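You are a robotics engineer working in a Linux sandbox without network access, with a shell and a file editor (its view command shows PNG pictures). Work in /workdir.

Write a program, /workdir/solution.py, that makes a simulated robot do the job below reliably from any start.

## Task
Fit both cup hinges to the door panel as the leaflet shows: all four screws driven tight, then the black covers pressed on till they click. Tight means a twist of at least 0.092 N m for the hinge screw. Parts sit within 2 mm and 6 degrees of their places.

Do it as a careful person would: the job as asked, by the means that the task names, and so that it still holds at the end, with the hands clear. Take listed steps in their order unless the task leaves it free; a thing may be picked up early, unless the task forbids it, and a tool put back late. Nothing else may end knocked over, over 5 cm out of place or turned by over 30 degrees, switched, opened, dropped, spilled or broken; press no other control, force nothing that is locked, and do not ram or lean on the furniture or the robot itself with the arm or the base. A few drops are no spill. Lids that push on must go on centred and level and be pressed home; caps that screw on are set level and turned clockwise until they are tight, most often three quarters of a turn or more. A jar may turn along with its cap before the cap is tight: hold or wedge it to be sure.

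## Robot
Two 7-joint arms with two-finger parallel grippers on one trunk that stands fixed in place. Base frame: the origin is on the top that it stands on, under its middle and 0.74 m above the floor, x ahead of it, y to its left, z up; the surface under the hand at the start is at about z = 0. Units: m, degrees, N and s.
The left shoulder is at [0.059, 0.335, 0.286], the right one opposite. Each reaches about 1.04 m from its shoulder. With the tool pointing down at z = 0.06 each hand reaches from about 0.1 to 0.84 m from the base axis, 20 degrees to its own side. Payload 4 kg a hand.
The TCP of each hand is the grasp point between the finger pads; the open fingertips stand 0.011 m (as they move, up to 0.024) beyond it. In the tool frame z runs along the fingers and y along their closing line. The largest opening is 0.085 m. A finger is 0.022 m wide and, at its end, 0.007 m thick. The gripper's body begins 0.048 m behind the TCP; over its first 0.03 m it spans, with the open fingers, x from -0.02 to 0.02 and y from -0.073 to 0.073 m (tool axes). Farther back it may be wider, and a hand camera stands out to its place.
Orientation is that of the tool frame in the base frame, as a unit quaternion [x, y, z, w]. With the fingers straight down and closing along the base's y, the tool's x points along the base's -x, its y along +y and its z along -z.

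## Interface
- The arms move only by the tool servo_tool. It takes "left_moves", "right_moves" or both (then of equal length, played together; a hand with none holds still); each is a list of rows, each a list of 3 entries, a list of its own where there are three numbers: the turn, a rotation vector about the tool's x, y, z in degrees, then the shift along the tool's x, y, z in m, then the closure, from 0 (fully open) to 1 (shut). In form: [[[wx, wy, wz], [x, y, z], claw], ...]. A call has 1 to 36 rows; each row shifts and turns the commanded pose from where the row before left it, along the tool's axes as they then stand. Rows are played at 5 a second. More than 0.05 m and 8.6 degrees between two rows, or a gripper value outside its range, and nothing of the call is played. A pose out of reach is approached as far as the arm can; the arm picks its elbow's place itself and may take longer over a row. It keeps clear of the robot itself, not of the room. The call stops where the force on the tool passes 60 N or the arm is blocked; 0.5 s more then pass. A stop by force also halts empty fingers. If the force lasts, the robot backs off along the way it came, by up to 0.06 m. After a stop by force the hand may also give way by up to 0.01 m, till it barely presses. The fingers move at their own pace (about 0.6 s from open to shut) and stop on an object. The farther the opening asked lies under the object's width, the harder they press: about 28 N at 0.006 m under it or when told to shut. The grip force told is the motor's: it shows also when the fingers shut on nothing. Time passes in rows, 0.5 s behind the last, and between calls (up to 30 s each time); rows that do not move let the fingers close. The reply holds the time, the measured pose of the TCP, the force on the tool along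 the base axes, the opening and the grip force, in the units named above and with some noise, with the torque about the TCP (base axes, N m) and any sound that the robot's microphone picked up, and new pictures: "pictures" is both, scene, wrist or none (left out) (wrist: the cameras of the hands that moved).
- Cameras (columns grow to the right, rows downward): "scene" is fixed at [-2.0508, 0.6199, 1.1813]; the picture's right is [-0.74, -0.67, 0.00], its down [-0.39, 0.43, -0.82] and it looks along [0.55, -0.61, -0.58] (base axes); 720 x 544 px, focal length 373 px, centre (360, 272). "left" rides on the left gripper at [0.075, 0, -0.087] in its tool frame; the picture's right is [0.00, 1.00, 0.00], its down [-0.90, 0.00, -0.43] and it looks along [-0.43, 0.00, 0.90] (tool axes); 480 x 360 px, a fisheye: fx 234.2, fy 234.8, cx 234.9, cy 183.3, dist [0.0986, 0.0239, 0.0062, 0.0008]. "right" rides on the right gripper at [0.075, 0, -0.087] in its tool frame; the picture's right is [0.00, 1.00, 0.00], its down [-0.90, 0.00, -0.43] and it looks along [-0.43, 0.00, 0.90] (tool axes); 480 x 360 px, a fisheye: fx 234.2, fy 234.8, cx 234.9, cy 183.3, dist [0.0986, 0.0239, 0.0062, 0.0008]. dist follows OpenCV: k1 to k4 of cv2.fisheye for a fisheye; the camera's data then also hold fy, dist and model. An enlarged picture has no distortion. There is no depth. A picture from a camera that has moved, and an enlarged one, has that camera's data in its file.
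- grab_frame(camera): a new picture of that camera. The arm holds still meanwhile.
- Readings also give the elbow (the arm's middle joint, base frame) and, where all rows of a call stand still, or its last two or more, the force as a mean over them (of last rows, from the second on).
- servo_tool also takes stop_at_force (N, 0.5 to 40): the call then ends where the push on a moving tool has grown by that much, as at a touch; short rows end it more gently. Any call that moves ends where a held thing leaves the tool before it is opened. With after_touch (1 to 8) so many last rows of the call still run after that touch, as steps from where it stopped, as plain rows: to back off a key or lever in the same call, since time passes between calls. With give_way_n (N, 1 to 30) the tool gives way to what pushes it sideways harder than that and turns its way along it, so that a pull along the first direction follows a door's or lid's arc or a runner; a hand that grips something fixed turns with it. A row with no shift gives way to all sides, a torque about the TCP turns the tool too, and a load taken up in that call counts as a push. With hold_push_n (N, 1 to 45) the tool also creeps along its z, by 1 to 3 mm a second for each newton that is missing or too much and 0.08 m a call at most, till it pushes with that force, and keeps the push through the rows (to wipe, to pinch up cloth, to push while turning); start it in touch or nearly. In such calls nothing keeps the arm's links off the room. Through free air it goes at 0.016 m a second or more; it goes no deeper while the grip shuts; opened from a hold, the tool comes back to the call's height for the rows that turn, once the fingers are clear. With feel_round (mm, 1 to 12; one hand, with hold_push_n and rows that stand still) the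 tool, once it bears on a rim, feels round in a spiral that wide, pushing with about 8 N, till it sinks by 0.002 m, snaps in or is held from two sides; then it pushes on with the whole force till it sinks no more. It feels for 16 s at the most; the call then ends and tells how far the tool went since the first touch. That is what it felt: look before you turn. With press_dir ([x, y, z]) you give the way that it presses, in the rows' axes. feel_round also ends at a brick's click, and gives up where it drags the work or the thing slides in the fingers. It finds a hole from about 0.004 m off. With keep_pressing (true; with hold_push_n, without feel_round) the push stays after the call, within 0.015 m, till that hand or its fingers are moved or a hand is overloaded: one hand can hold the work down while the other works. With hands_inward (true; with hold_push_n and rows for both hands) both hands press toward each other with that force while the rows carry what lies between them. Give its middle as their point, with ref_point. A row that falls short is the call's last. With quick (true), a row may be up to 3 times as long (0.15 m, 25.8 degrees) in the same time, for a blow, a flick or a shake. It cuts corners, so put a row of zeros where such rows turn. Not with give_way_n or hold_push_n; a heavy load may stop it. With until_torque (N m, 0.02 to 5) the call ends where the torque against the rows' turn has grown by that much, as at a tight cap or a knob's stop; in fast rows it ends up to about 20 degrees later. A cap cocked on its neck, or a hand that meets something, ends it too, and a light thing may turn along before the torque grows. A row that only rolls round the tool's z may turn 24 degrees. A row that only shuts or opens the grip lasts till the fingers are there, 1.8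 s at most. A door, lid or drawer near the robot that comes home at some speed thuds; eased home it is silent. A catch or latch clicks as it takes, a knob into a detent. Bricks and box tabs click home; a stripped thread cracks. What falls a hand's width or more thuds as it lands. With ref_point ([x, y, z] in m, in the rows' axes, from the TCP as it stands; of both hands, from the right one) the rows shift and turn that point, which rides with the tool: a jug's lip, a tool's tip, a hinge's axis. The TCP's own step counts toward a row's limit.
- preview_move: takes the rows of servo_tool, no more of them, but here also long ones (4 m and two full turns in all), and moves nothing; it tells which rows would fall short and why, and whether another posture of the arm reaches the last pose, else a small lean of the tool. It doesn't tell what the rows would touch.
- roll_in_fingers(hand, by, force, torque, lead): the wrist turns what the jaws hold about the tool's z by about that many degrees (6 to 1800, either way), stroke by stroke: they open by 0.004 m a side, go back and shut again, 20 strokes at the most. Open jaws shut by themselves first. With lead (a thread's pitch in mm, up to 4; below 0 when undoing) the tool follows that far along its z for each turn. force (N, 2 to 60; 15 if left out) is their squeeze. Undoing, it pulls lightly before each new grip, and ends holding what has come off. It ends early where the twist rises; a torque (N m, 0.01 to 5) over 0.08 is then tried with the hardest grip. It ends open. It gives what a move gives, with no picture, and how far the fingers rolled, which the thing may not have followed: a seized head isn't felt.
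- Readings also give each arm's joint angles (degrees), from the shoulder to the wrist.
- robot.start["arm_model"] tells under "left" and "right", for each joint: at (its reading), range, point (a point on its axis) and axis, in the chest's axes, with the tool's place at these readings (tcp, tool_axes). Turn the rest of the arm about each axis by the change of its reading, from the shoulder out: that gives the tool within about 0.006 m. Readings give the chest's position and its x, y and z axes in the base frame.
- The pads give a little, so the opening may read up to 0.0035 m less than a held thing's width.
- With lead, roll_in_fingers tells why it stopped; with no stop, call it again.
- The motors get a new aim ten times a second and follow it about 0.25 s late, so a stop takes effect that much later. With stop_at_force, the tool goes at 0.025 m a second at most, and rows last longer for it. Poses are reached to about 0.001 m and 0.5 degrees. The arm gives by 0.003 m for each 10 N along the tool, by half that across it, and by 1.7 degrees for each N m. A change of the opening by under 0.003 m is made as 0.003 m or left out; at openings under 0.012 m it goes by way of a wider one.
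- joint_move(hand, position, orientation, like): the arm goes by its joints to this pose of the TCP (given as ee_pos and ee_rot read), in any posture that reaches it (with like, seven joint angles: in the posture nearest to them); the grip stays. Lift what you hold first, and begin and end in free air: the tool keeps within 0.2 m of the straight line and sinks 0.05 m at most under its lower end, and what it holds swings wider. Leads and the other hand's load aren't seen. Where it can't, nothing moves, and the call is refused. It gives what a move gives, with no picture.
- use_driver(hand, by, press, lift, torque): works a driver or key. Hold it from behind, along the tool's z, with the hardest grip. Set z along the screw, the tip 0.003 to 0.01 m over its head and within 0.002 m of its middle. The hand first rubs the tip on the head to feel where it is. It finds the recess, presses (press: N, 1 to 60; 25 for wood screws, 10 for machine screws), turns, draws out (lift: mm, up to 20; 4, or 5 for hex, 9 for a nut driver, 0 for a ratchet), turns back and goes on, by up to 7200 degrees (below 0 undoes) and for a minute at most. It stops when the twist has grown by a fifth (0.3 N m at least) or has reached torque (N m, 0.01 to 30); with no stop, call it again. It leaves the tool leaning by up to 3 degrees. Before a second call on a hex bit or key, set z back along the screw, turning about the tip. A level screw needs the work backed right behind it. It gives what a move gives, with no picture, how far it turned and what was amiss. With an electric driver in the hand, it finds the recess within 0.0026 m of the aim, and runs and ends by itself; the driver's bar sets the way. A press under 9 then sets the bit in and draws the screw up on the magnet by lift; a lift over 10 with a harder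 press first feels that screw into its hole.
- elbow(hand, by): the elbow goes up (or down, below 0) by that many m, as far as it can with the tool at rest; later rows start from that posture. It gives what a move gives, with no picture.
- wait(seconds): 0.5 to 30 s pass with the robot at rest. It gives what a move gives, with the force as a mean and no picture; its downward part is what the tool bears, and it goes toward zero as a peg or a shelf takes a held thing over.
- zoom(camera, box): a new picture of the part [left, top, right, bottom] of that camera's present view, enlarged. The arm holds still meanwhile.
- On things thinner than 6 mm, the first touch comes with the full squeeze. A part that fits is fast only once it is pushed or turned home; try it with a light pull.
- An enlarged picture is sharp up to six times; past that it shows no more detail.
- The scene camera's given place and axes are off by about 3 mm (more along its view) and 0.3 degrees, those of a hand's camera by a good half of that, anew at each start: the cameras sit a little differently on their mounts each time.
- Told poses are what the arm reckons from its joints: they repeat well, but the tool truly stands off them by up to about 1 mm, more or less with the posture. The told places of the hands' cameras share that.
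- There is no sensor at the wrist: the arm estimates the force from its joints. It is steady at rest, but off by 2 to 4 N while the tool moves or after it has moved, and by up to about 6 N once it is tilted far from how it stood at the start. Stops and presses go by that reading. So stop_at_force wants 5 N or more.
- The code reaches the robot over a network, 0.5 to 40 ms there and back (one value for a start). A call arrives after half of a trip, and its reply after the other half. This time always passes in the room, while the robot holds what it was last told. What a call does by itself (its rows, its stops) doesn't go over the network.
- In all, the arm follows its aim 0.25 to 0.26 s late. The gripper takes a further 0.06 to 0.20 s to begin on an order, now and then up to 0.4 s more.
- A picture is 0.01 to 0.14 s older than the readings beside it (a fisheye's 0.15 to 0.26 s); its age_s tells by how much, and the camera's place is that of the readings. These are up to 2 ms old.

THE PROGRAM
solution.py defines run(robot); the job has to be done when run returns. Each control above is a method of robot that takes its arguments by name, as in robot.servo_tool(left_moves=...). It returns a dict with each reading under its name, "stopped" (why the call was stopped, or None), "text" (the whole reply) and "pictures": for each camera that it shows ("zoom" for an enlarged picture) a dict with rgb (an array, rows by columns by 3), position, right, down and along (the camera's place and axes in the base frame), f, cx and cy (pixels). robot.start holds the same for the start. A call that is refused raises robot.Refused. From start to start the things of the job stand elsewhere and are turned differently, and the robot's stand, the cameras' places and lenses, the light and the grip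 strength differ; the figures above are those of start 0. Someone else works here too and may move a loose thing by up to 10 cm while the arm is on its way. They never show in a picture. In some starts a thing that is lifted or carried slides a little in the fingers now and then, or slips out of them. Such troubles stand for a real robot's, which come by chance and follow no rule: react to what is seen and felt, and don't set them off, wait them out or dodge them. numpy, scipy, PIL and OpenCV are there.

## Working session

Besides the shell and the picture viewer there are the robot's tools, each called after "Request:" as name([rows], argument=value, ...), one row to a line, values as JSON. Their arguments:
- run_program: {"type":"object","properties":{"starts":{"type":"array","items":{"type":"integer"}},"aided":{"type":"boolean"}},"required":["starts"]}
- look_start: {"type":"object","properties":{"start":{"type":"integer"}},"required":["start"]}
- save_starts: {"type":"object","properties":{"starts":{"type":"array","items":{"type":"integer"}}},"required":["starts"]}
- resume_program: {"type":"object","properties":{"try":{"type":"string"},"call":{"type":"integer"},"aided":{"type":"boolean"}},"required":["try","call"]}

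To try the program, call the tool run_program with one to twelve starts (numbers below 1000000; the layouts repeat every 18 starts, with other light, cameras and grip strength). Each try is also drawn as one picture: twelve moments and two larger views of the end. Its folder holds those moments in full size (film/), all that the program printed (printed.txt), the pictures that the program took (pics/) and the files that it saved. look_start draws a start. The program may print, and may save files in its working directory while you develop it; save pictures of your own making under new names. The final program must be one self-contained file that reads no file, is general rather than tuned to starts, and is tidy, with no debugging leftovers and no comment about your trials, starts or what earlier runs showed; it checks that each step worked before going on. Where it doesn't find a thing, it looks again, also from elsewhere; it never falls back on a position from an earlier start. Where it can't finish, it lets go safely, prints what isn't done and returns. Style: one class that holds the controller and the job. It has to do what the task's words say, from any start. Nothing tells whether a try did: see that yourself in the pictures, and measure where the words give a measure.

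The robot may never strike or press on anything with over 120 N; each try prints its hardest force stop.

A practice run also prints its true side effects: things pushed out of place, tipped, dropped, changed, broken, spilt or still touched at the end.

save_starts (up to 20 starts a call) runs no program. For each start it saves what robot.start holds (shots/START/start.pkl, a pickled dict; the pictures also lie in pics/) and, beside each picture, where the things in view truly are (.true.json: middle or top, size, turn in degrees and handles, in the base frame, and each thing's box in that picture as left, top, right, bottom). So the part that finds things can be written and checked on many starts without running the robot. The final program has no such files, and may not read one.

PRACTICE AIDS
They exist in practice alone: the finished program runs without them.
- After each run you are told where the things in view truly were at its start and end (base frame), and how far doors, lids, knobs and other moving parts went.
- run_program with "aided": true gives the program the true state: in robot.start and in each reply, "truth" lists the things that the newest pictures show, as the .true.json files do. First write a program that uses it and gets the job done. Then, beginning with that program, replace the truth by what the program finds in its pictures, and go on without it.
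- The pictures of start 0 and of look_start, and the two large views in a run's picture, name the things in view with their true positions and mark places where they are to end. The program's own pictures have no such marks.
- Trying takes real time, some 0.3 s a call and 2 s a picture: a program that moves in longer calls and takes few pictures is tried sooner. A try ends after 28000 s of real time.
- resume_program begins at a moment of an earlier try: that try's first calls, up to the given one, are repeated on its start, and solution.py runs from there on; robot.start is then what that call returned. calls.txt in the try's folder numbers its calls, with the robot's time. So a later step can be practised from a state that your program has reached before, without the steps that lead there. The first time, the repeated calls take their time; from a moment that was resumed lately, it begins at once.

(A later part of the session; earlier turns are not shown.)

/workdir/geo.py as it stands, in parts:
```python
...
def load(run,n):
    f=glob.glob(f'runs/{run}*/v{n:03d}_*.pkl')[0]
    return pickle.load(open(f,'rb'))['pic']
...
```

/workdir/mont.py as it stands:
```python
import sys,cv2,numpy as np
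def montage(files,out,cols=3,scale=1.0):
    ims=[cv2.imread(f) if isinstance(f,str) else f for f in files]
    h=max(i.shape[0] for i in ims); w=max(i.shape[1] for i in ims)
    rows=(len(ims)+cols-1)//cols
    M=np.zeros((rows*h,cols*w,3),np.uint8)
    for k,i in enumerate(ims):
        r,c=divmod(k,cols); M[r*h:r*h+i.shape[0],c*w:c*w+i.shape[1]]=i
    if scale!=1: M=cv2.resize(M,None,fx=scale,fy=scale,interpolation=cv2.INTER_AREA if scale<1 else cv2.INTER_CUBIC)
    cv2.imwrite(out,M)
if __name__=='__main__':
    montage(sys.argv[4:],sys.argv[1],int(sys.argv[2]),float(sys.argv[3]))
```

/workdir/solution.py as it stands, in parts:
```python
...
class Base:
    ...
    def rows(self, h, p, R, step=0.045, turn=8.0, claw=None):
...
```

View /workdir/pics/m1.png

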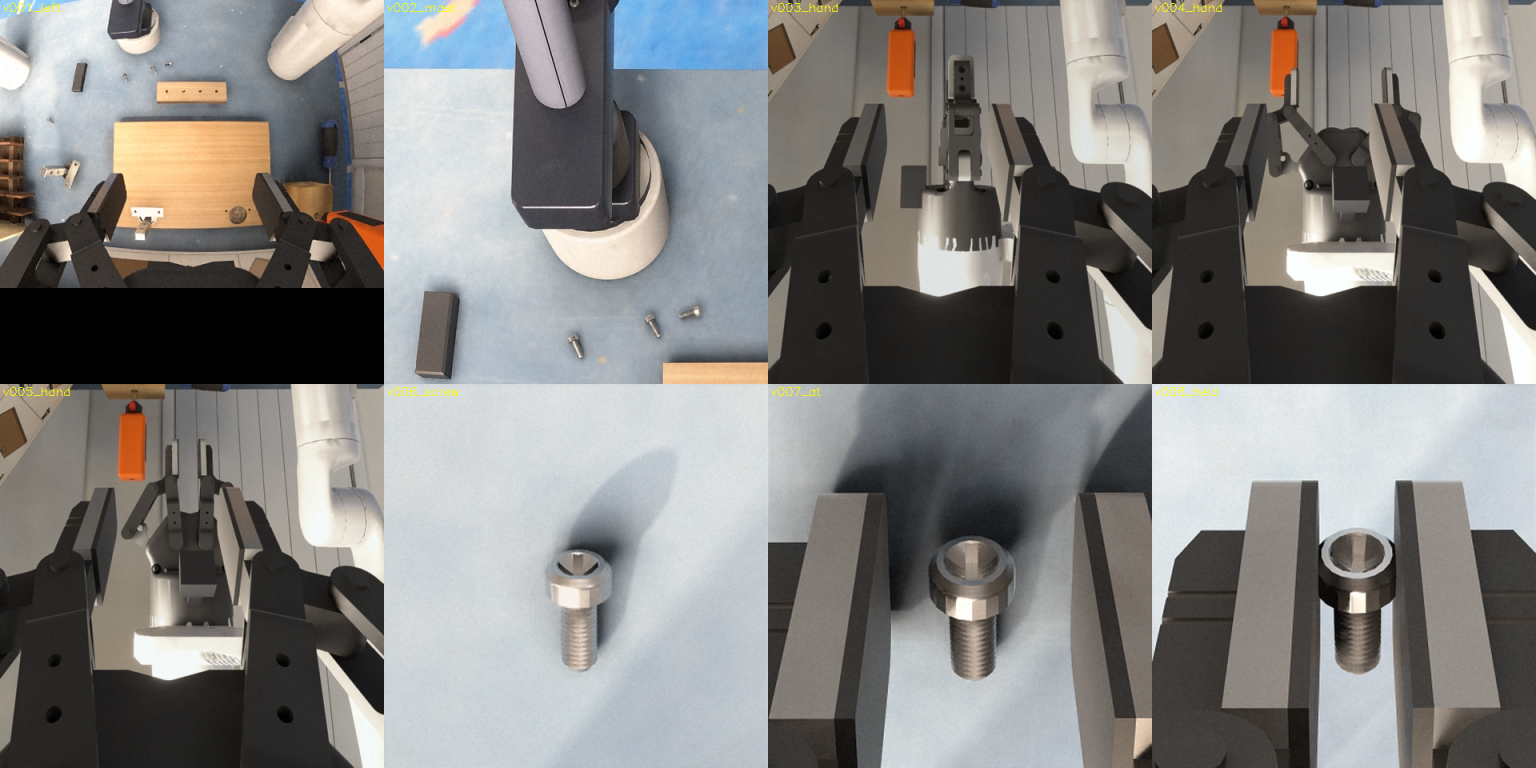

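```bash
cd /workdir
mkdir -p src && cat > src/a_geometry.py <<'E'
"""Fits two cup hinges, four screws and two covers to a door panel."""
from types import SimpleNamespace as Item

import cv2
import numpy as np
from scipy import ndimage, optimize
from scipy.spatial.transform import Rotation

HANDS = ('left', 'right')
SIDE = {'left': 1.0, 'right': -1.0}
UP = np.array([0.0, 0.0, 1.0])
MM = 0.001


# ---------------------------------------------------------------- geometry

def unit(v):
    return v / np.maximum(np.linalg.norm(v, axis=-1, keepdims=True), 1e-12)


def wrap(angle):
    return (angle + 180.0) % 360.0 - 180.0


def heading(v):
    return np.degrees(np.arctan2(v[..., 1], v[..., 0]))


def direction(angle):
    return np.array([np.cos(np.radians(angle)), np.sin(np.radians(angle)), 0.0])


def placed(position=(0, 0, 0), yaw=0.0, pitch=0.0, roll=0.0):
    """The 4 x 4 frame at a position, turned about z, then its own y, then its own x."""
    frame = np.eye(4)
    frame[:3, :3] = Rotation.from_euler('ZYX', [yaw, pitch, roll], degrees=True).as_matrix()
    frame[:3, 3] = position
    return frame


def inverse(frame):
    return np.linalg.inv(frame)


def apply(frame, points):
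    return np.asarray(points) @ frame[:3, :3].T + frame[:3, 3]


def shifted(frame, shift):
    return placed(shift) @ frame


def tilt(frame):
    return np.degrees(np.arccos(np.clip(frame[2, 2], -1, 1)))


def tool_frames(poses):
    """Frames of tool poses (x, y, z, yaw, pitch). At zero yaw and pitch the fingers point down
    and close along y, and the camera is on the -x side; a positive pitch lifts the camera."""
    poses = np.asarray(poses, float)
    yaw, pitch = np.radians(poses[..., 3]), np.radians(poses[..., 4])
    cy, sy, cp, sp = np.cos(yaw), np.sin(yaw), np.cos(pitch), np.sin(pitch)
    frames = np.zeros(poses.shape[:-1] + (4, 4))
    frames[..., :3, 0] = np.stack([-cy * cp, -sy * cp, sp], -1)
    frames[..., :3, 1] = np.stack([-sy, cy, 0 * cy], -1)
    frames[..., :3, 2] = np.stack([-cy * sp, -sy * sp, -cp], -1)
    frames[..., :3, 3] = poses[..., :3]
    frames[..., 3, 3] = 1
    return frames


def tool_pose(frame):
    """The pose (x, y, z, yaw, pitch) nearest to a tool frame."""
    yaw = heading(frame[:3, 1]) - 90
    pitch = np.degrees(np.arctan2(frame[2, 0], -frame[2, 2]))
    return np.array([*frame[:3, 3], wrap(yaw), pitch])


# ---------------------------------------------------------------- arm model

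def arm_model(start, hand):
    told, chest = start['arm_model'][hand], np.array(start['chest position'])
    axes = np.array(start['chest axes'])
    tool = np.eye(4)
    tool[:3, :3] = (np.array(told['tool_axes']) @ axes).T
    tool[:3, 3] = np.array(told['tcp']) @ axes + chest
    points = np.array(told['point']) @ axes + chest
    return Item(at=np.radians(told['at']), limits=np.radians(told['range']), points=points,
                axes=unit(np.array(told['axis']) @ axes), tool=tool, shoulder=points[1])


def forward(arm, joints):
    """Tool frames, Jacobians and joint places for rows of joint angles."""
    turn, shift = np.tile(np.eye(3), (len(joints), 1, 1)), np.zeros((len(joints), 3))
    places, axes = [], []
    for point, axis, angle in zip(arm.points, arm.axes, (joints - arm.at).T):
        places.append(turn @ point + shift)
        axes.append(turn @ axis)
        cross = np.cross(np.eye(3), axis)
        angle = angle[:, None, None]
        turn = turn @ (np.eye(3) + np.sin(angle) * cross + (1 - np.cos(angle)) * (cross @ cross))
        shift = places[-1] - turn @ point
    frames = np.tile(np.eye(4), (len(joints), 1, 1))
    frames[:, :3, :3] = turn @ arm.tool[:3, :3]
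    frames[:, :3, 3] = turn @ arm.tool[:3, 3] + shift
    places, axes = np.stack(places, 1), np.stack(axes, 1)
    sweep = np.cross(axes, frames[:, None, :3, 3] - places)
    return frames, np.concatenate([sweep, axes], 2).transpose(0, 2, 1), places


def follow(arm, joints, frames):
    """Predicts how the servo takes the arm along paths (path, step, 4, 4).
    Gives the joint angles, the joint places and the miss at every step."""
    angles, places, misses = [], [], []
    for aim in frames.transpose(1, 0, 2, 3):
        for _ in range(2):
            now, jacobian, place = forward(arm, joints)
            twist = 0.5 * np.cross(now[:, :3, :3], aim[:, :3, :3], axis=1).sum(2)
            error = np.concatenate([aim[:, :3, 3] - now[:, :3, 3], twist], 1)
            square = jacobian @ jacobian.transpose(0, 2, 1) + 1e-4 * np.eye(6)
            step = jacobian.transpose(0, 2, 1) @ np.linalg.solve(square, error[..., None])
            joints = joints + np.clip(step[..., 0], -0.5, 0.5)
        angles.append(joints)
        places.append(place)
        misses.append(np.linalg.norm(error[:, :3], axis=1))
    return np.stack(angles, 1), np.stack(places, 1), np.stack(misses, 1)

E
cat > t_kin.py <<'E'
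import pickle,time
exec(open('src/a_geometry.py').read())
np.set_printoptions(precision=3,suppress=True,linewidth=170)
def polar(arm,a,b,n):
    c=arm.shoulder[:2]; t=np.linspace(0,1,n)[:,None]
    P=a+(b-a)*t
    r=[np.linalg.norm(v[:2]-c) for v in (a,b)]; z=[heading(v[:2]-c) for v in (a,b)]
    rr=r[0]+(r[1]-r[0])*t; zz=np.radians(z[0]+(z[1]-z[0])*t)
    P[:,:2]=c+rr*np.hstack([np.cos(zz),np.sin(zz)]); return P
for s in [0,1,5,7,8,9,13]:
    d=pickle.load(open(f'shots/{s}/start.pkl','rb'))
    for h in HANDS:
        arm=arm_model(d,h)
        a=np.array([*d[h+'_ee_pos'],0,0]); a1=a.copy(); a1[2]=0.36
        for w in (180,-180):
            b=np.array([0.45,0.335*SIDE[h],0.36,w,10])
            P=np.vstack([polar(arm,a,a1,5),polar(arm,a1,b,30)])
            q,pl,m=follow(arm,arm.at[None],tool_frames(P)[None])
            mar=np.degrees(np.minimum(q-arm.limits[:,0],arm.limits[:,1]-q)).min()
            print(s,h,w,np.degrees(q[0,-1]).round(),'margin',mar.round(),'miss',m.max().round(4))
E
python t_kin.py
```

```text
0 left 180 [-14.   4. -14.  94.   1.  72.  -0.] margin 23.0 miss 0.0014
0 left -180 [ -58.   41. -109.   93.   47.   93.  313.] margin -138.0 miss 0.0014
0 right 180 [ -39.   64. -134.   93.   66.  124.  290.] margin -115.0 miss 0.0002
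0 right -180 [-44.   6. -48.  93.   6.  73.  -4.] margin 22.0 miss 0.0002
1 left 180 [15.  3. 18. 95. -1. 73.  2.] margin 26.0 miss 0.0013
1 left -180 [-44.   7. -48.  93.   6.  73. 355.] margin -180.0 miss 0.0013
1 right 180 [31.  3. 34. 95. -2. 73.  4.] margin 26.0 miss 0.0002
1 right -180 [  52.   52.  127.   96.  -54.  110. -297.] margin -122.0 miss 0.0002
5 left 180 [  72.    8.   85.   96.  -11.   74. -346.] margin -171.0 miss 0.0009
5 left -180 [16.  3. 18. 95. -1. 73.  2.] margin 26.0 miss 0.0009
5 right 180 [-14.   4. -14.  94.   1.  72. 360.] margin -185.0 miss 0.0009
5 right -180 [33.  3. 37. 95. -2. 73.  4.] margin 28.0 miss 0.0009
7 left 180 [25.  3. 28. 95. -2. 73.  3.] margin 29.0 miss 0.0009
7 left -180 [-21.   4. -22.  94.   2.  73. 359.] margin -184.0 miss 0.0009
7 right 180 [-130.   -8. -117.   93.  -10.   74.   14.] margin 16.0 miss 0.0006
7 right -180 [-151.  -70.  -32.   93.  -68.  140. -279.] margin -104.0 miss 0.0006
8 left 180 [114.  -5. 113.  96.   5.  72.  -2.] margin 14.0 miss 0.0009
8 left -180 [148. -71.  34.  95.  69. 138. 282.] margin -107.0 miss 0.0009
8 right 180 [-65.  26. -93.  93.  31.  80. 330.] margin -155.0 miss 0.0006
8 right -180 [-5.  3. -4. 94.  0. 72.  1.] margin 29.0 miss 0.0002
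9 left 180 [-1.  3.  0. 94. -0. 72.  1.] margin 21.0 miss 0.0009
9 left -180 [-64.  27. -95.  93.  32.  81. 328.] margin -153.0 miss 0.0009
9 right 180 [144. -69.  38.  95.  67. 133. 284.] margin -109.0 miss 0.0003
9 right -180 [119.  -4. 119.  96.   4.  72.  -0.] margin 18.0 miss 0.0003
13 left 180 [-46.   7. -51.  93.   6.  73.  -5.] margin 23.0 miss 0.0002
13 left -180 [ -33.   69. -141.   93.   70.  133.  285.] margin -110.0 miss 0.0001
13 right 180 [-64.  29. -96.  93.  34.  82. 327.] margin -152.0 miss 0.0009
13 right -180 [-7.  4. -7. 94.  0. 73.  1.] margin 29.0 miss 0.0009
```

```bash
cd /workdir && cat > src/b_camera.py <<'E'

# ---------------------------------------------------------------- pictures

def lens_pixels(lens, slopes):
    """Pixels at which a camera shows the directions (x / z, y / z)."""
    if lens.dist is not None:
        radius = np.maximum(np.linalg.norm(slopes, axis=-1, keepdims=True), 1e-9)
        angle = np.arctan(radius)
        slopes = slopes * angle * np.polyval([*lens.dist[::-1], 1], angle ** 2) / radius
    return slopes * lens.focus + lens.centre


def project(view, points):
    local = (points - view.frame[:3, 3]) @ view.frame[:3, :3]
    return lens_pixels(view, local[..., :2] / np.maximum(local[..., 2:], 1e-4))


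def as_view(picture, offset=np.zeros(3)):
    """A picture with its camera; the offset, in the camera's axes, corrects its told place."""
    frame = np.eye(4)
    frame[:3, :3] = np.array([picture['right'], picture['down'], picture['along']]).T
    frame[:3, 3] = np.array(picture['position']) + frame[:3, :3] @ offset
    return Item(rgb=np.ascontiguousarray(picture['rgb'], np.uint8), frame=frame,
                focus=np.array([picture['f'], picture.get('fy', picture['f'])]),
                centre=np.array([picture['cx'], picture['cy']]), dist=picture.get('dist'))

E
cat > dev/s1.py <<'E'
import pickle, time
class Survey:
    def __init__(self, robot):
        self.robot, self.state = robot, robot.start
        self.arms = {h: arm_model(robot.start, h) for h in HANDS}
        self.claw = {h: 0.0 for h in HANDS}
        self.lens = {h: as_view(robot.start['pictures'][h]) for h in HANDS}
        self.mount = {h: inverse(self.tool(h)) @ self.lens[h].frame for h in HANDS}
        self.views = []
    def call(self, name, **kw):
        r = getattr(self.robot, name)(**kw)
        if 'left_ee_pos' in r: self.state = r
        return r
    def tool(self, hand):
        f = np.eye(4); f[:3,:3] = Rotation.from_quat(self.state[hand+'_ee_rot']).as_matrix(); f[:3,3] = self.state[hand+'_ee_pos']; return f
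    def joints(self, hand): return np.radians(self.state[hand+'_joint angles'])
    def arc(self, hand, a, b, n):
        c = self.arms[hand].shoulder[:2]; t = np.linspace(0,1,n+1)[1:,None]
        P = a+(b-a)*t
        r=[np.linalg.norm(v[:2]-c) for v in (a,b)]; z=[heading(v[:2]-c) for v in (a,b)]
        rr=r[0]+(r[1]-r[0])*t; zz=np.radians(z[0]+(z[1]-z[0])*t)
        P[:,:2]=c+rr*np.hstack([np.cos(zz),np.sin(zz)]); return P
    def go(self, hand, b):
        a = tool_pose(self.tool(hand)); b = np.array(b, float); arm = self.arms[hand]
        best = None
        for w in (0, 360, -360):
            bb = b.copy(); bb[3] = a[3] + wrap(b[3]-a[3]) + w
            if abs(bb[3]-a[3]) > 360: continue
            n = int(max(np.linalg.norm(bb[:3]-a[:3])/0.035, np.linalg.norm(bb[3:]-a[3:])/7.5))+1
            F = tool_frames(self.arc(hand, a, bb, n))
            q,_,m = follow(arm, self.joints(hand)[None], F[None])
            mar = np.minimum(q-arm.limits[:,0], arm.limits[:,1]-q).min()
            if best is None or mar > best[0]: best = mar, F, q[0,-1]
        now = self.tool(hand); rows = []
        for f in best[1]:
            d = inverse(now) @ f; now = f
            rows.append([np.degrees(Rotation.from_matrix(d[:3,:3]).as_rotvec()).tolist(), d[:3,3].tolist(), 0.0])
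        for i in range(0, len(rows), 36): r = self.call('servo_tool', **{hand+'_moves': rows[i:i+36]})
        print(hand, b.round(2), 'err', round(1000*np.linalg.norm(self.tool(hand)[:3,3]-b[:3]),1), 'J', np.degrees(self.joints(hand)).round(), 'pred err', np.degrees(abs(self.joints(hand)-best[2]).max()).round(), r['stopped'] or '')
    def station(self, hand, az, r, z, pitch):
        p = self.arms[hand].shoulder*[1,1,0] + r*direction(az)
        self.go(hand, [p[0], p[1], z, az+180, pitch])
    def keep(self, r, key, hand, tag):
        self.views.append(dict(pic=r['pictures'][key], hand=hand, tag=tag, tool=self.tool(hand), truth=r.get('truth', [])))
    def grab(self, hand, tag='wide'):
        self.keep(self.call('grab_frame', camera=hand), hand, hand, tag)
    def zoom(self, hand, point, half, tag):
        cam = self.tool(hand) @ self.mount[hand]
        q = apply(inverse(cam), point)
        pts = lens_pixels(self.lens[hand], (q[:2] + half*np.array([[1,0],[-1,0],[0,1],[0,-1]]))/q[2])
        box = [*np.maximum(pts.min(0), 0), *np.minimum(pts.max(0), [480,360])]
        self.keep(self.call('zoom', camera=hand, box=[int(v) for v in box]), 'zoom', hand, tag)

def run(robot):
    s = Survey(robot); t0 = time.time()
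    for h in HANDS:
        a = tool_pose(s.tool(h)); a[2] = 0.35; s.go(h, a)
    for h in HANDS:
        s.station(h, 60*SIDE[h], 0.48, 0.34, 0)
    for h in HANDS:
        k = SIDE[h]
        for az, r, pitch in [(60,0.48,0),(30,0.6,15),(5,0.48,-15),(-18,0.64,20),(-40,0.48,-10),(-65,0.5,10)]:
            s.station(h, az*k, r, 0.34, pitch); s.grab(h)
            cam = s.tool(h) @ s.mount[h]
            for u in (-0.3, 0.3):
                d = cam[:3,:3] @ np.array([u, -0.25, 1]); p = cam[:3,3] - d*cam[2,3]/d[2]
                if az < 40: s.zoom(h, p, 0.12, 'tile')
        s.station(h, 60*k, 0.48, 0.34, 0)
    pickle.dump(s.views, open('views.pkl', 'wb'))
    print('sim', s.state['time'], 'real', time.time()-t0)
E
cat src/a_geometry.py src/b_camera.py dev/s1.py > solution.py
```

```text
(no output)
```

Request:
run_program(starts=[19,25], aided=true)

```text
start 19: the program ran to its end; ended at 52 s after 50 calls; force stops 0; side effects: none; picture: runs/015_start19/film.png
truly, at the start (base frame, m): laminated door panel middle [0.401, 0.049, 0.009], turned -91.0 degrees; cup hinge middle [0.108, 0.019, 0.038], turned -170.0 degrees; cup hinge middle [0.194, -0.11, 0.038], turned -120.0 degrees; hinge screw middle [0.171, 0.201, 0.004], turned -62.0 degrees; hinge screw middle [0.289, -0.13, 0.003], turned 123.0 degrees; hinge screw middle [0.268, 0.178, 0.003], turned -166.0 degrees; hinge screw middle [0.248, -0.134, 0.003], turned -145.0 degrees; hinge cover middle [0.375, -0.2, 0.005], turned 109.0 degrees; hinge cover middle [0.425, -0.199, 0.005], turned 88.0 degrees; plywood drawer bottom middle [0.472, -0.37, 0.084], turned -90.0 degrees; electric cross screwdriver middle [0.43, 0.282, 0.159], turned 0.0 degrees; way bar (green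 end pushed in: it drives in; red: o middle [0.43, 0.277, 0.108], slid to 0.005 (shut -0.005, open 0.005); door hinges leaflet middle [0.616, 0.047, 0.133], turned -90.0 degrees; long divider middle [0.439, -0.37, 0.032], turned -90.0 degrees; long divider middle [0.403, -0.37, 0.032], turned -90.0 degrees; electric cross screwdriver shaft middle [0.43, 0.283, 0.055], turned to -0.0 degrees (shut 0.0, open 360.0)
truly, at the end (base frame, m): laminated door panel middle [0.401, 0.049, 0.009], turned -91.0 degrees; cup hinge middle [0.108, 0.019, 0.038], turned -170.0 degrees; cup hinge middle [0.194, -0.11, 0.038], turned -120.0 degrees; hinge cover middle [0.375, -0.2, 0.005], turned 109.0 degrees; hinge cover middle [0.425, -0.199, 0.005], turned 88.0 degrees; left drawer side middle [0.381, -0.78, 0.031], turned -92.0 degrees; oak drawer front middle [0.239, -0.615, 0.031], turned -90.0 degrees; dovetailed drawer leaflet middle [0.639, -0.69, 0.133], turned -90.0 degrees
truly, parts that move: way bar (green end pushed in: it drives in; red: o slides from -5 (shut) to 5 (open) mm: 5 at the start, 5 to 5 on the way, 5 at the end; electric cross screwdriver shaft turns from 0 (shut) to 360 (open) degrees: -0 at the start, -0 to -0 on the way, -0 at the end
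left [ 0.45  0.11  0.35  0.11 -0.  ] err 0.4 J [ 12.  21. -27.  75.   9.  86. 142.] pred err 0.0 
right [ 0.5  -0.37  0.35  0.11 -0.23] err 1.1 J [  37.   26.   68.   79.  -24.   90. -151.] pred err 0.0 
left [  0.3    0.75   0.34 240.     0.  ] err 0.8 J [-38.  26.  37.  71. -15.  88.  13.] pred err 0.0 
right [  0.3   -0.75   0.34 120.     0.  ] err 0.9 J [-37.  27.  39.  70. -16.  88.  14.] pred err 0.0 
left [  0.3    0.75   0.34 240.     0.  ] err 0.8 J [-38.  26.  37.  70. -15.  88.  13.] pred err 0.0 
left [  0.58   0.64   0.34 210.    15.  ] err 2.7 J [-16.  30.  27.  64. -16.  74.  11.] pred err 1.0 
left [  0.54   0.38   0.34 185.   -15.  ] err 1.6 J [  2.  36.  18.  52.  -9. 108.   7.] pred err 2.0 
left [6.70e-01 1.40e-01 3.40e-01 1.62e+02 2.00e+01] err 1.3 J [24. 32. 13. 61. -9. 68.  6.] pred err 1.0 
left [ 4.3e-01  3.0e-02  3.4e-01  1.4e+02 -1.0e+01] err 0.3 J [42. 31.  5. 60. -2. 99.  3.] pred err 1.0 
left [  0.27  -0.12   0.34 115.    10.  ] err 0.7 J [62. 18. -3. 79.  1. 73. -1.] pred err 1.0 
left [  0.3    0.75   0.34 240.     0.  ] err 7.0 J [-35.  28.  43.  71. -19.  88.  16.] pred err 1.0 
right [  0.3   -0.75   0.34 120.     0.  ] err 0.6 J [-37.  27.  39.  70. -16.  89.  13.] pred err 0.0 
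right [  0.58  -0.63   0.34 150.    15.  ] err 1.9 J [-15.  31.  29.  63. -17.  74.  11.] pred err 1.0 
right [  0.54  -0.38   0.34 175.   -15.  ] err 1.4 J [  3.  36.  20.  53. -10. 107.   8.] pred err 2.0 
right [ 6.70e-01 -1.40e-01  3.40e-01  1.98e+02  2.00e+01] err 1.4 J [ 24.  32.  14.  60. -10.  69.   6.] pred err 1.0 
right [ 4.3e-01 -3.0e-02  3.4e-01  2.2e+02 -1.0e+01] err 1.0 J [ 44.  31.   9.  59.  -4. 100.   4.] pred err 1.0 
right [2.70e-01 1.20e-01 3.40e-01 2.45e+02 1.00e+01] err 0.4 J [63. 18. -2. 79.  0. 73.  0.] pred err 1.0 
right [  0.3   -0.75   0.34 120.     0.  ] err 2.9 J [-34.  28.  44.  71. -19.  89.  16.] pred err 1.0 
sim 51.8 real 58.256855964660645

start 25: the program ran to its end; ended at 51 s after 50 calls; force stops 1, the hardest at 62 N; side effects: none; picture: runs/015_start25/film.png
truly, at the start (base frame, m): laminated door panel middle [0.24, 0.076, 0.009], turned -89.0 degrees; cup hinge middle [0.156, -0.174, 0.038], turned -87.0 degrees; cup hinge middle [0.309, -0.145, 0.038], turned -133.0 degrees; hinge screw middle [0.233, -0.106, 0.003], turned -91.0 degrees; hinge screw middle [0.112, -0.263, 0.003], turned -157.0 degrees; hinge screw middle [0.228, -0.241, 0.003], turned -22.0 degrees; hinge cover middle [0.029, -0.098, 0.005], turned 32.0 degrees; hinge cover middle [0.378, -0.167, 0.005], turned 77.0 degrees; door hinges leaflet middle [0.529, 0.065, 0.133], turned -90.0 degrees; dovetailed drawer leaflet middle [0.539, -0.69, 0.133], turned -90.0 degrees; electric cross screwdriver middle [0.33, 0.282, 0.159], turned 0.0 degrees; plywood drawer bottom middle [0.372, -0.37, 0.084], turned -90.0 degrees; way bar (green end pushed in: it drives in; red: o middle [0.33, 0.277, 0.108], slid to 0.005 (shut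 -0.005, open 0.005); long divider middle [0.339, -0.37, 0.032], turned -90.0 degrees; electric cross screwdriver shaft middle [0.33, 0.283, 0.055], turned to -0.0 degrees (shut 0.0, open 360.0); tool block middle [0.33, 0.283, 0.035], turned 0.0 degrees
truly, at the end (base frame, m): laminated door panel middle [0.24, 0.076, 0.009], turned -89.0 degrees; cup hinge middle [0.156, -0.174, 0.038], turned -87.0 degrees; cup hinge middle [0.309, -0.145, 0.038], turned -133.0 degrees; hinge cover middle [0.029, -0.098, 0.005], turned 32.0 degrees; hinge cover middle [0.378, -0.167, 0.005], turned 77.0 degrees; left drawer side middle [0.281, -0.78, 0.031], turned -92.0 degrees; dovetailed drawer leaflet middle [0.539, -0.69, 0.133], turned -90.0 degrees; oak drawer front middle [0.139, -0.615, 0.031], turned -90.0 degrees
truly, parts that move: way bar (green end pushed in: it drives in; red: o slides from -5 (shut) to 5 (open) mm: 5 at the start, 5 to 5 on the way, 5 at the end; electric cross screwdriver shaft turns from 0 (shut) to 360 (open) degrees: -0 at the start, -0 to -0 on the way, -0 at the end
left [ 0.46  0.06  0.35  0.11 -0.11] err 0.7 J [ 20.  24. -22.  70.   9.  88. 139.] pred err 0.0 
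right [ 0.48 -0.53  0.35  0.11 -0.  ] err 0.4 J [  -1.   23.   38.   74.  -14.   88. -143.] pred err 0.0 
left [  0.3    0.75   0.34 240.     0.  ] err 2.2 J [-36.  27.  42.  70. -18.  89.  15.] pred err 0.0 
right [  0.3   -0.75   0.34 120.     0.  ] err 0.5 J [-50.  24.  18.  70.  -7.  87.   7.] pred err 0.0 
left [  0.3    0.75   0.34 240.     0.  ] err 0.3 J [-36.  27.  42.  71. -18.  88.  15.] pred err 0.0 
left [  0.58   0.64   0.34 210.    15.  ] err 2.6 J [-14.  32.  32.  62. -19.  76.  12.] pred err 1.0 
left [  0.54   0.38   0.34 185.   -15.  ] err 9.4 J [  5.  33.  25.  57. -12. 104.  10.] pred err 5.0 
left [6.70e-01 1.40e-01 3.40e-01 1.62e+02 2.00e+01] err 274.8 J [  6.  29.  25.  65. -12.  95.   8.] pred err 26.0 stopped in row 3 (left hand): the force on the tool passed its limit at 62 N (the readings are from after the stop); the commanded pose is now the measured one
left [ 4.3e-01  3.0e-02  3.4e-01  1.4e+02 -1.0e+01] err 5.0 J [ 44.  32.   9.  59.  -4. 101.   4.] pred err 1.0 
left [  0.27  -0.12   0.34 115.    10.  ] err 1.3 J [63. 18. -1. 79.  0. 73.  1.] pred err 1.0 
left [  0.3    0.75   0.34 240.     0.  ] err 2.4 J [-34.  28.  45.  71. -19.  89.  16.] pred err 0.0 
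right [  0.3   -0.75   0.34 120.     0.  ] err 0.5 J [-49.  24.  18.  70.  -7.  86.   6.] pred err 0.0 
right [  0.58  -0.64   0.34 150.    15.  ] err 1.6 J [-27.  30.   8.  63.  -5.  73.   4.] pred err 1.0 
right [  0.54  -0.38   0.34 175.   -15.  ] err 1.4 J [ -5.  36.   1.  53.  -0. 107.   1.] pred err 1.0 
right [ 6.70e-01 -1.40e-01  3.40e-01  1.98e+02  2.00e+01] err 0.7 J [14. 32. -6. 61.  3. 68. -1.] pred err 0.0 
right [ 4.3e-01 -3.0e-02  3.4e-01  2.2e+02 -1.0e+01] err 1.0 J [ 33.  32. -12.  59.   5. 100.  -4.] pred err 0.0 
right [2.70e-01 1.20e-01 3.40e-01 2.45e+02 1.00e+01] err 1.3 J [ 50.  20. -22.  79.   9.  73.  -7.] pred err 1.0 
right [  0.3   -0.75   0.34 120.     0.  ] err 3.8 J [-45.  25.  25.  71. -10.  87.   9.] pred err 1.0 
sim 51.1 real 60.07402205467224
```

```bash
cd /workdir; ls runs | tail -3
```

```text
014_start0
015_start19
015_start25
```

View /workdir/runs/015_start25/film.png

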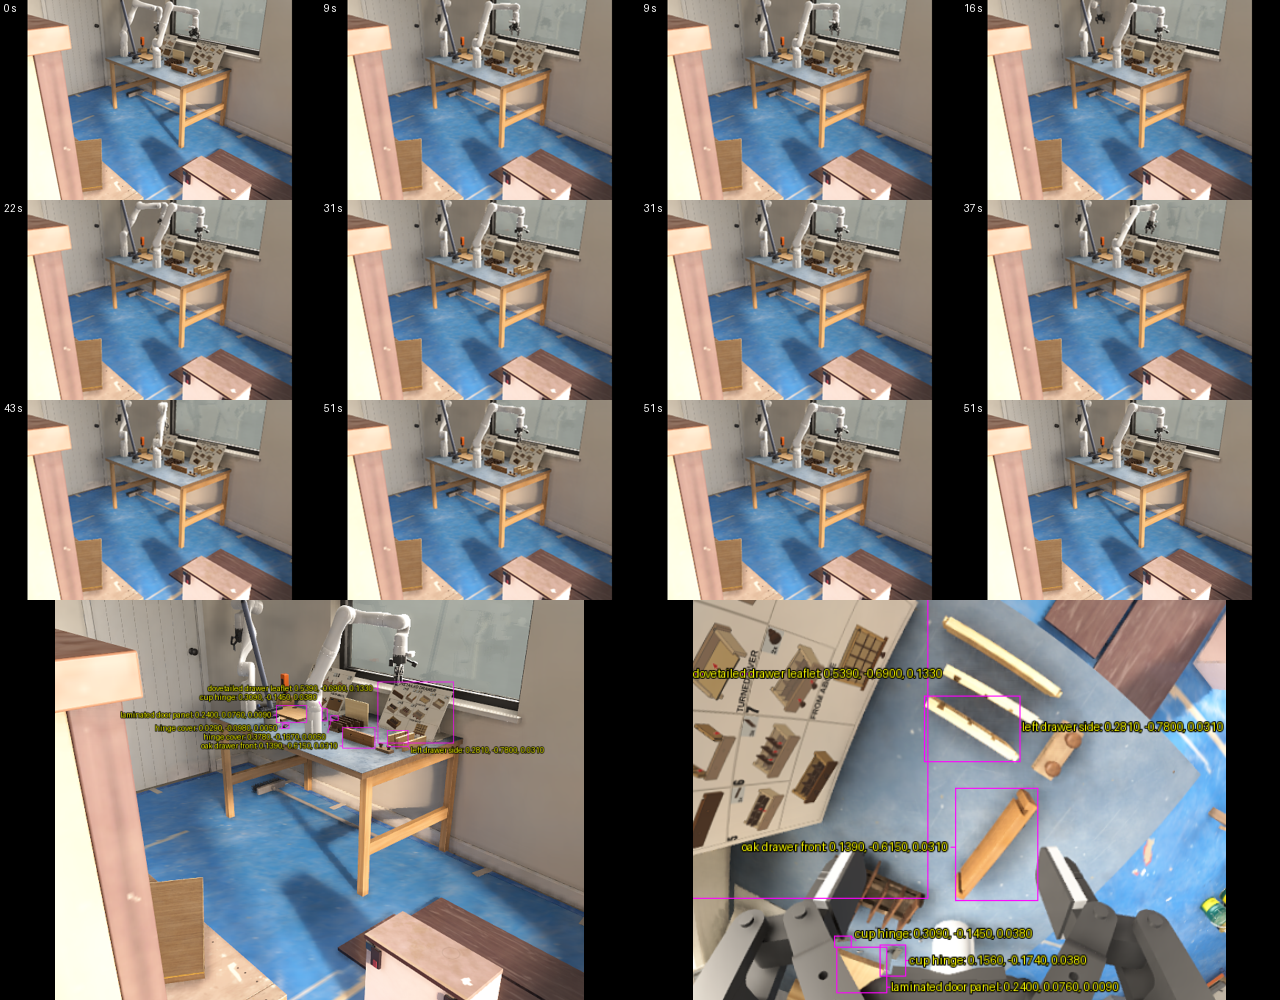

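```bash
cd /workdir
cat > vw.py <<'E'
import sys,pickle,glob,cv2,numpy as np
from mont import montage
def views(run): return pickle.load(open(glob.glob(f'runs/{run}*/views.pkl')[0],'rb'))
if __name__=='__main__':
    V=views(sys.argv[1]); montage([np.asarray(v['pic']['rgb'])[...,::-1].copy() for v in V if v['tag']==sys.argv[2]],'pics/m1.png',int(sys.argv[3]),float(sys.argv[4]))
E
python vw.py 015_start19 wide 4 0.8; cp pics/m1.png pics/m2.png; python vw.py 015_start19 tile 5 0.7
```

```text
(no output)
```

View /workdir/pics/m2.png

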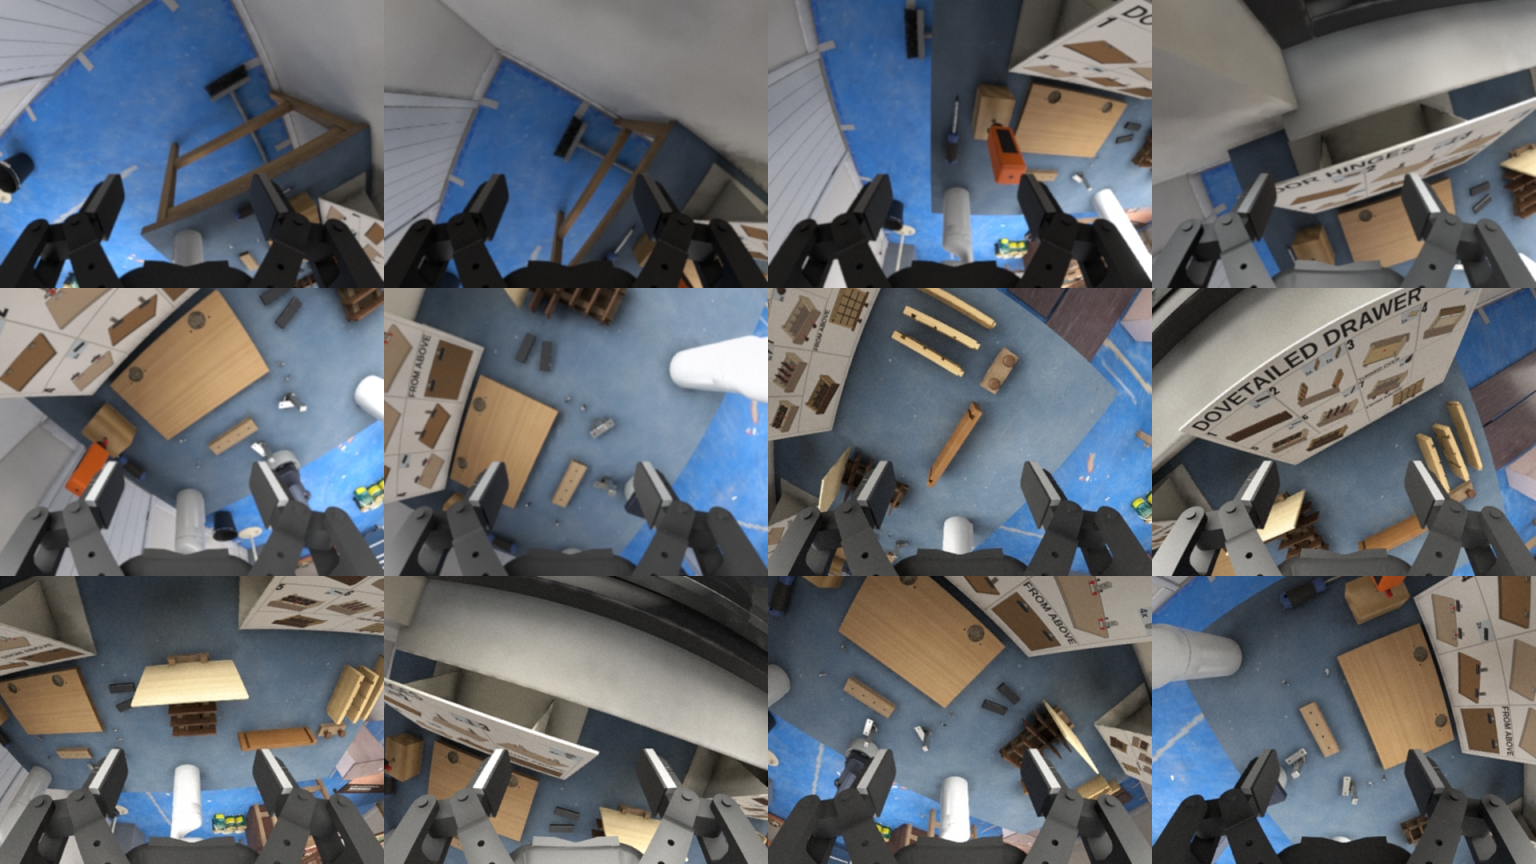

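View /workdir/pics/m1.png

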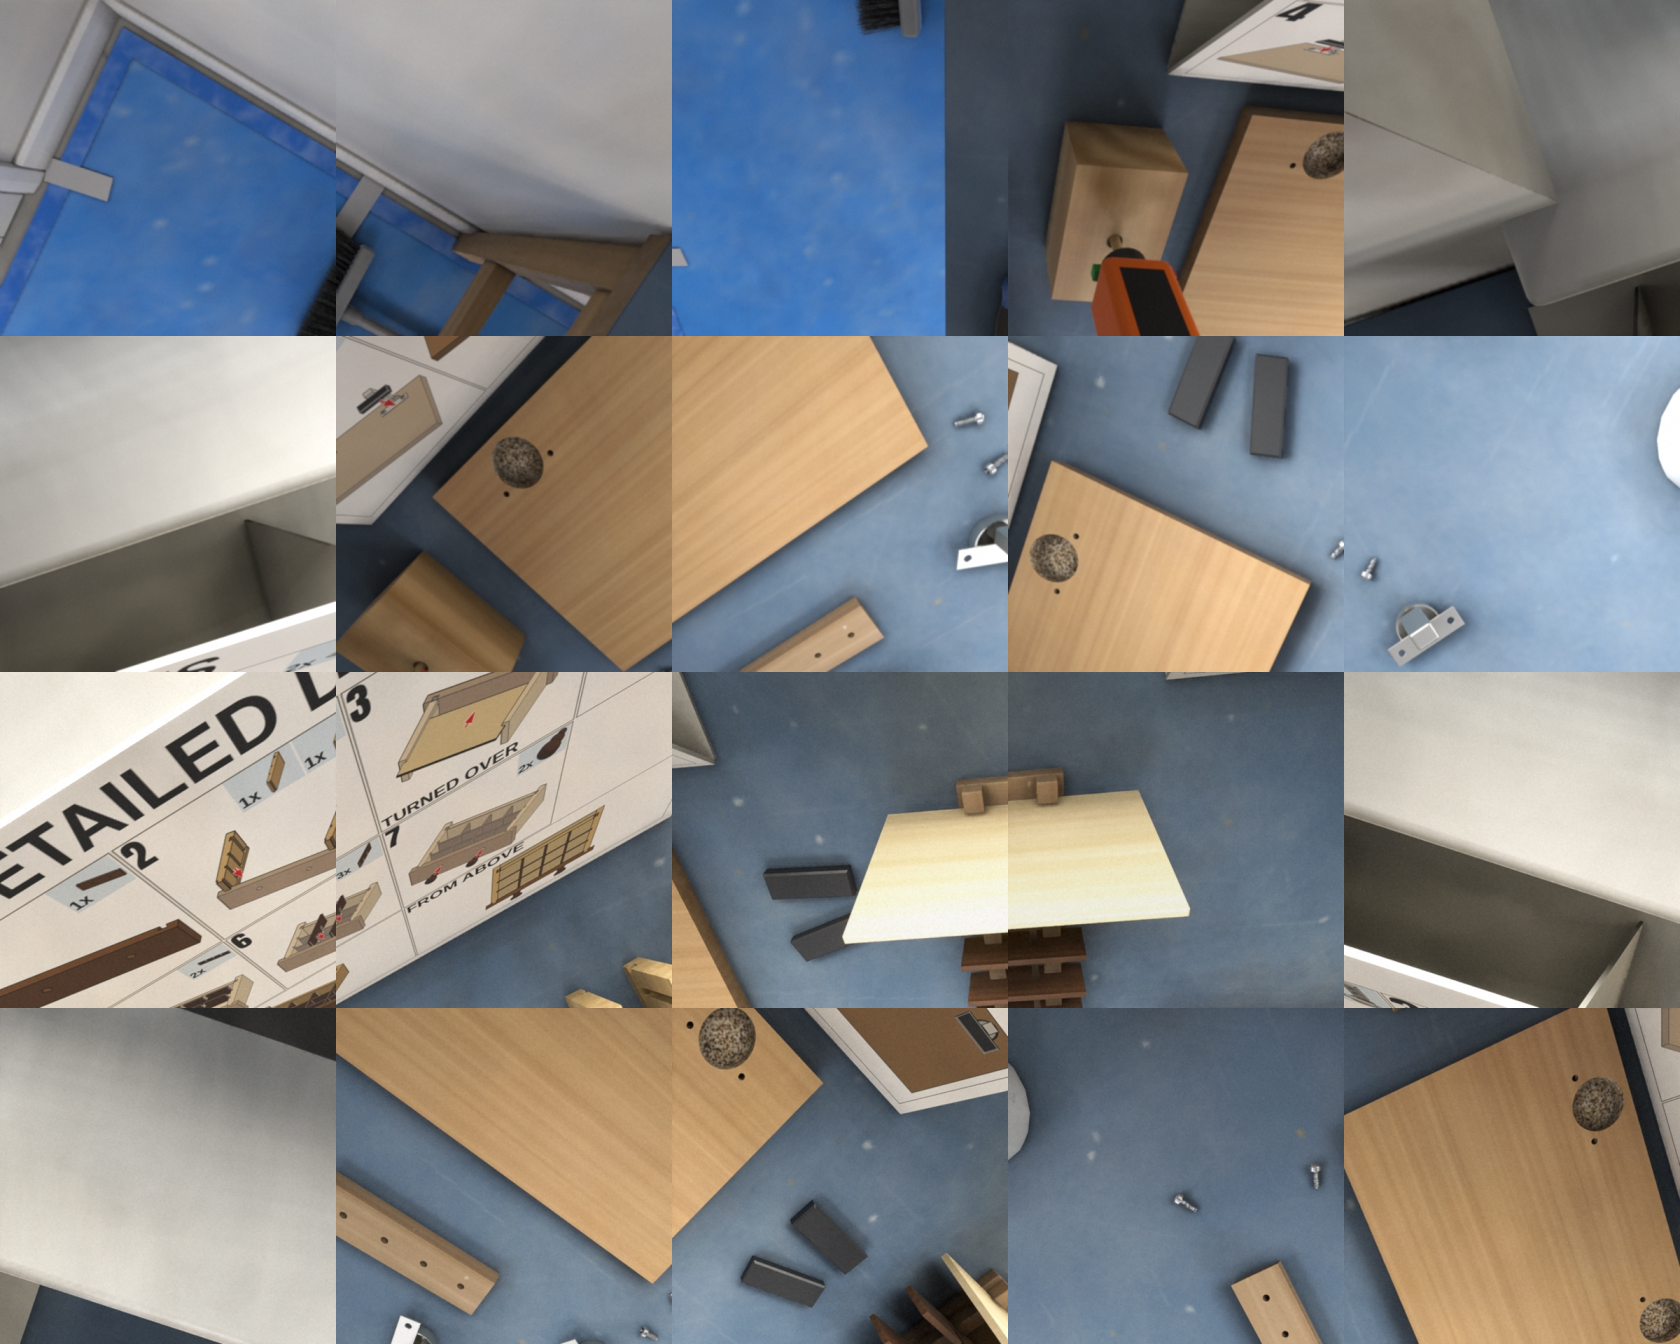

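```bash
cd /workdir && for r in runs/00[3-9]* runs/01[0-4]*; do echo $r: $(ls $r/v*.png | xargs -n1 basename | sed 's/.png//' | tr '\n' ' '); done
```

```text
runs/003_start0: v001_left v002_zoom v003_left v004_zoom v005_zoom v006_zoom v007_zoom v008_zoom v009_zoom v010_left v011_left v012_zoom v013_right v014_zoom v015_right
runs/004_start0: v001_left v002_drv v003_left v004_drv v005_strip v006_strip v007_cup v008_screw v009_cover v010_right v011_hinge v012_hinge v013_hinge v014_hinge v015_hinge v016_cover v017_left
runs/005_start0: v001_left v002_zoom v003_left v004_zoom
runs/006_start0:
runs/007_start0: v001_held v002_over v003_in v004_done v005_screw v006_at v007_held v008_laid
runs/008_start0: v001_left v002_mast v003_hand v004_hand v005_hand v006_screw v007_at v008_held v009_laid
runs/009_start0: v001_hover v002_at v003_held v004_over v005_side v006_in v007_side v008_open v009_side
runs/010_start0: v001_hover v002_at v003_held v004_over v005_side v006_in v007_side v008_open v009_side
runs/011_start0: v001_top v002_tip v003_tip v004_side v005_tip v006_side
runs/012_start0: v001_block v002_cover v003_held v004_over v005_side v006_side v007_pressed v008_side
runs/013_start0: v001_side v002_side v003_side v004_side v005_side v006_side v007_side v008_side
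runs/014_start0: v001_block v002_cover v003_held v004_over v005_side v006_side v007_pressed v008_sidels: cannot access 'runs/006_start0/v*.png': No such file or directory
basename: missing operand
Try 'basename --help' for more information.
```

```bash
cd /workdir && python mont.py pics/m1.png 4 0.9 runs/004_start0/v01[1-6]*.png runs/007_start0/v00[124]*.png runs/014_start0/v00[348]*.png
```

```text
(no output)
```

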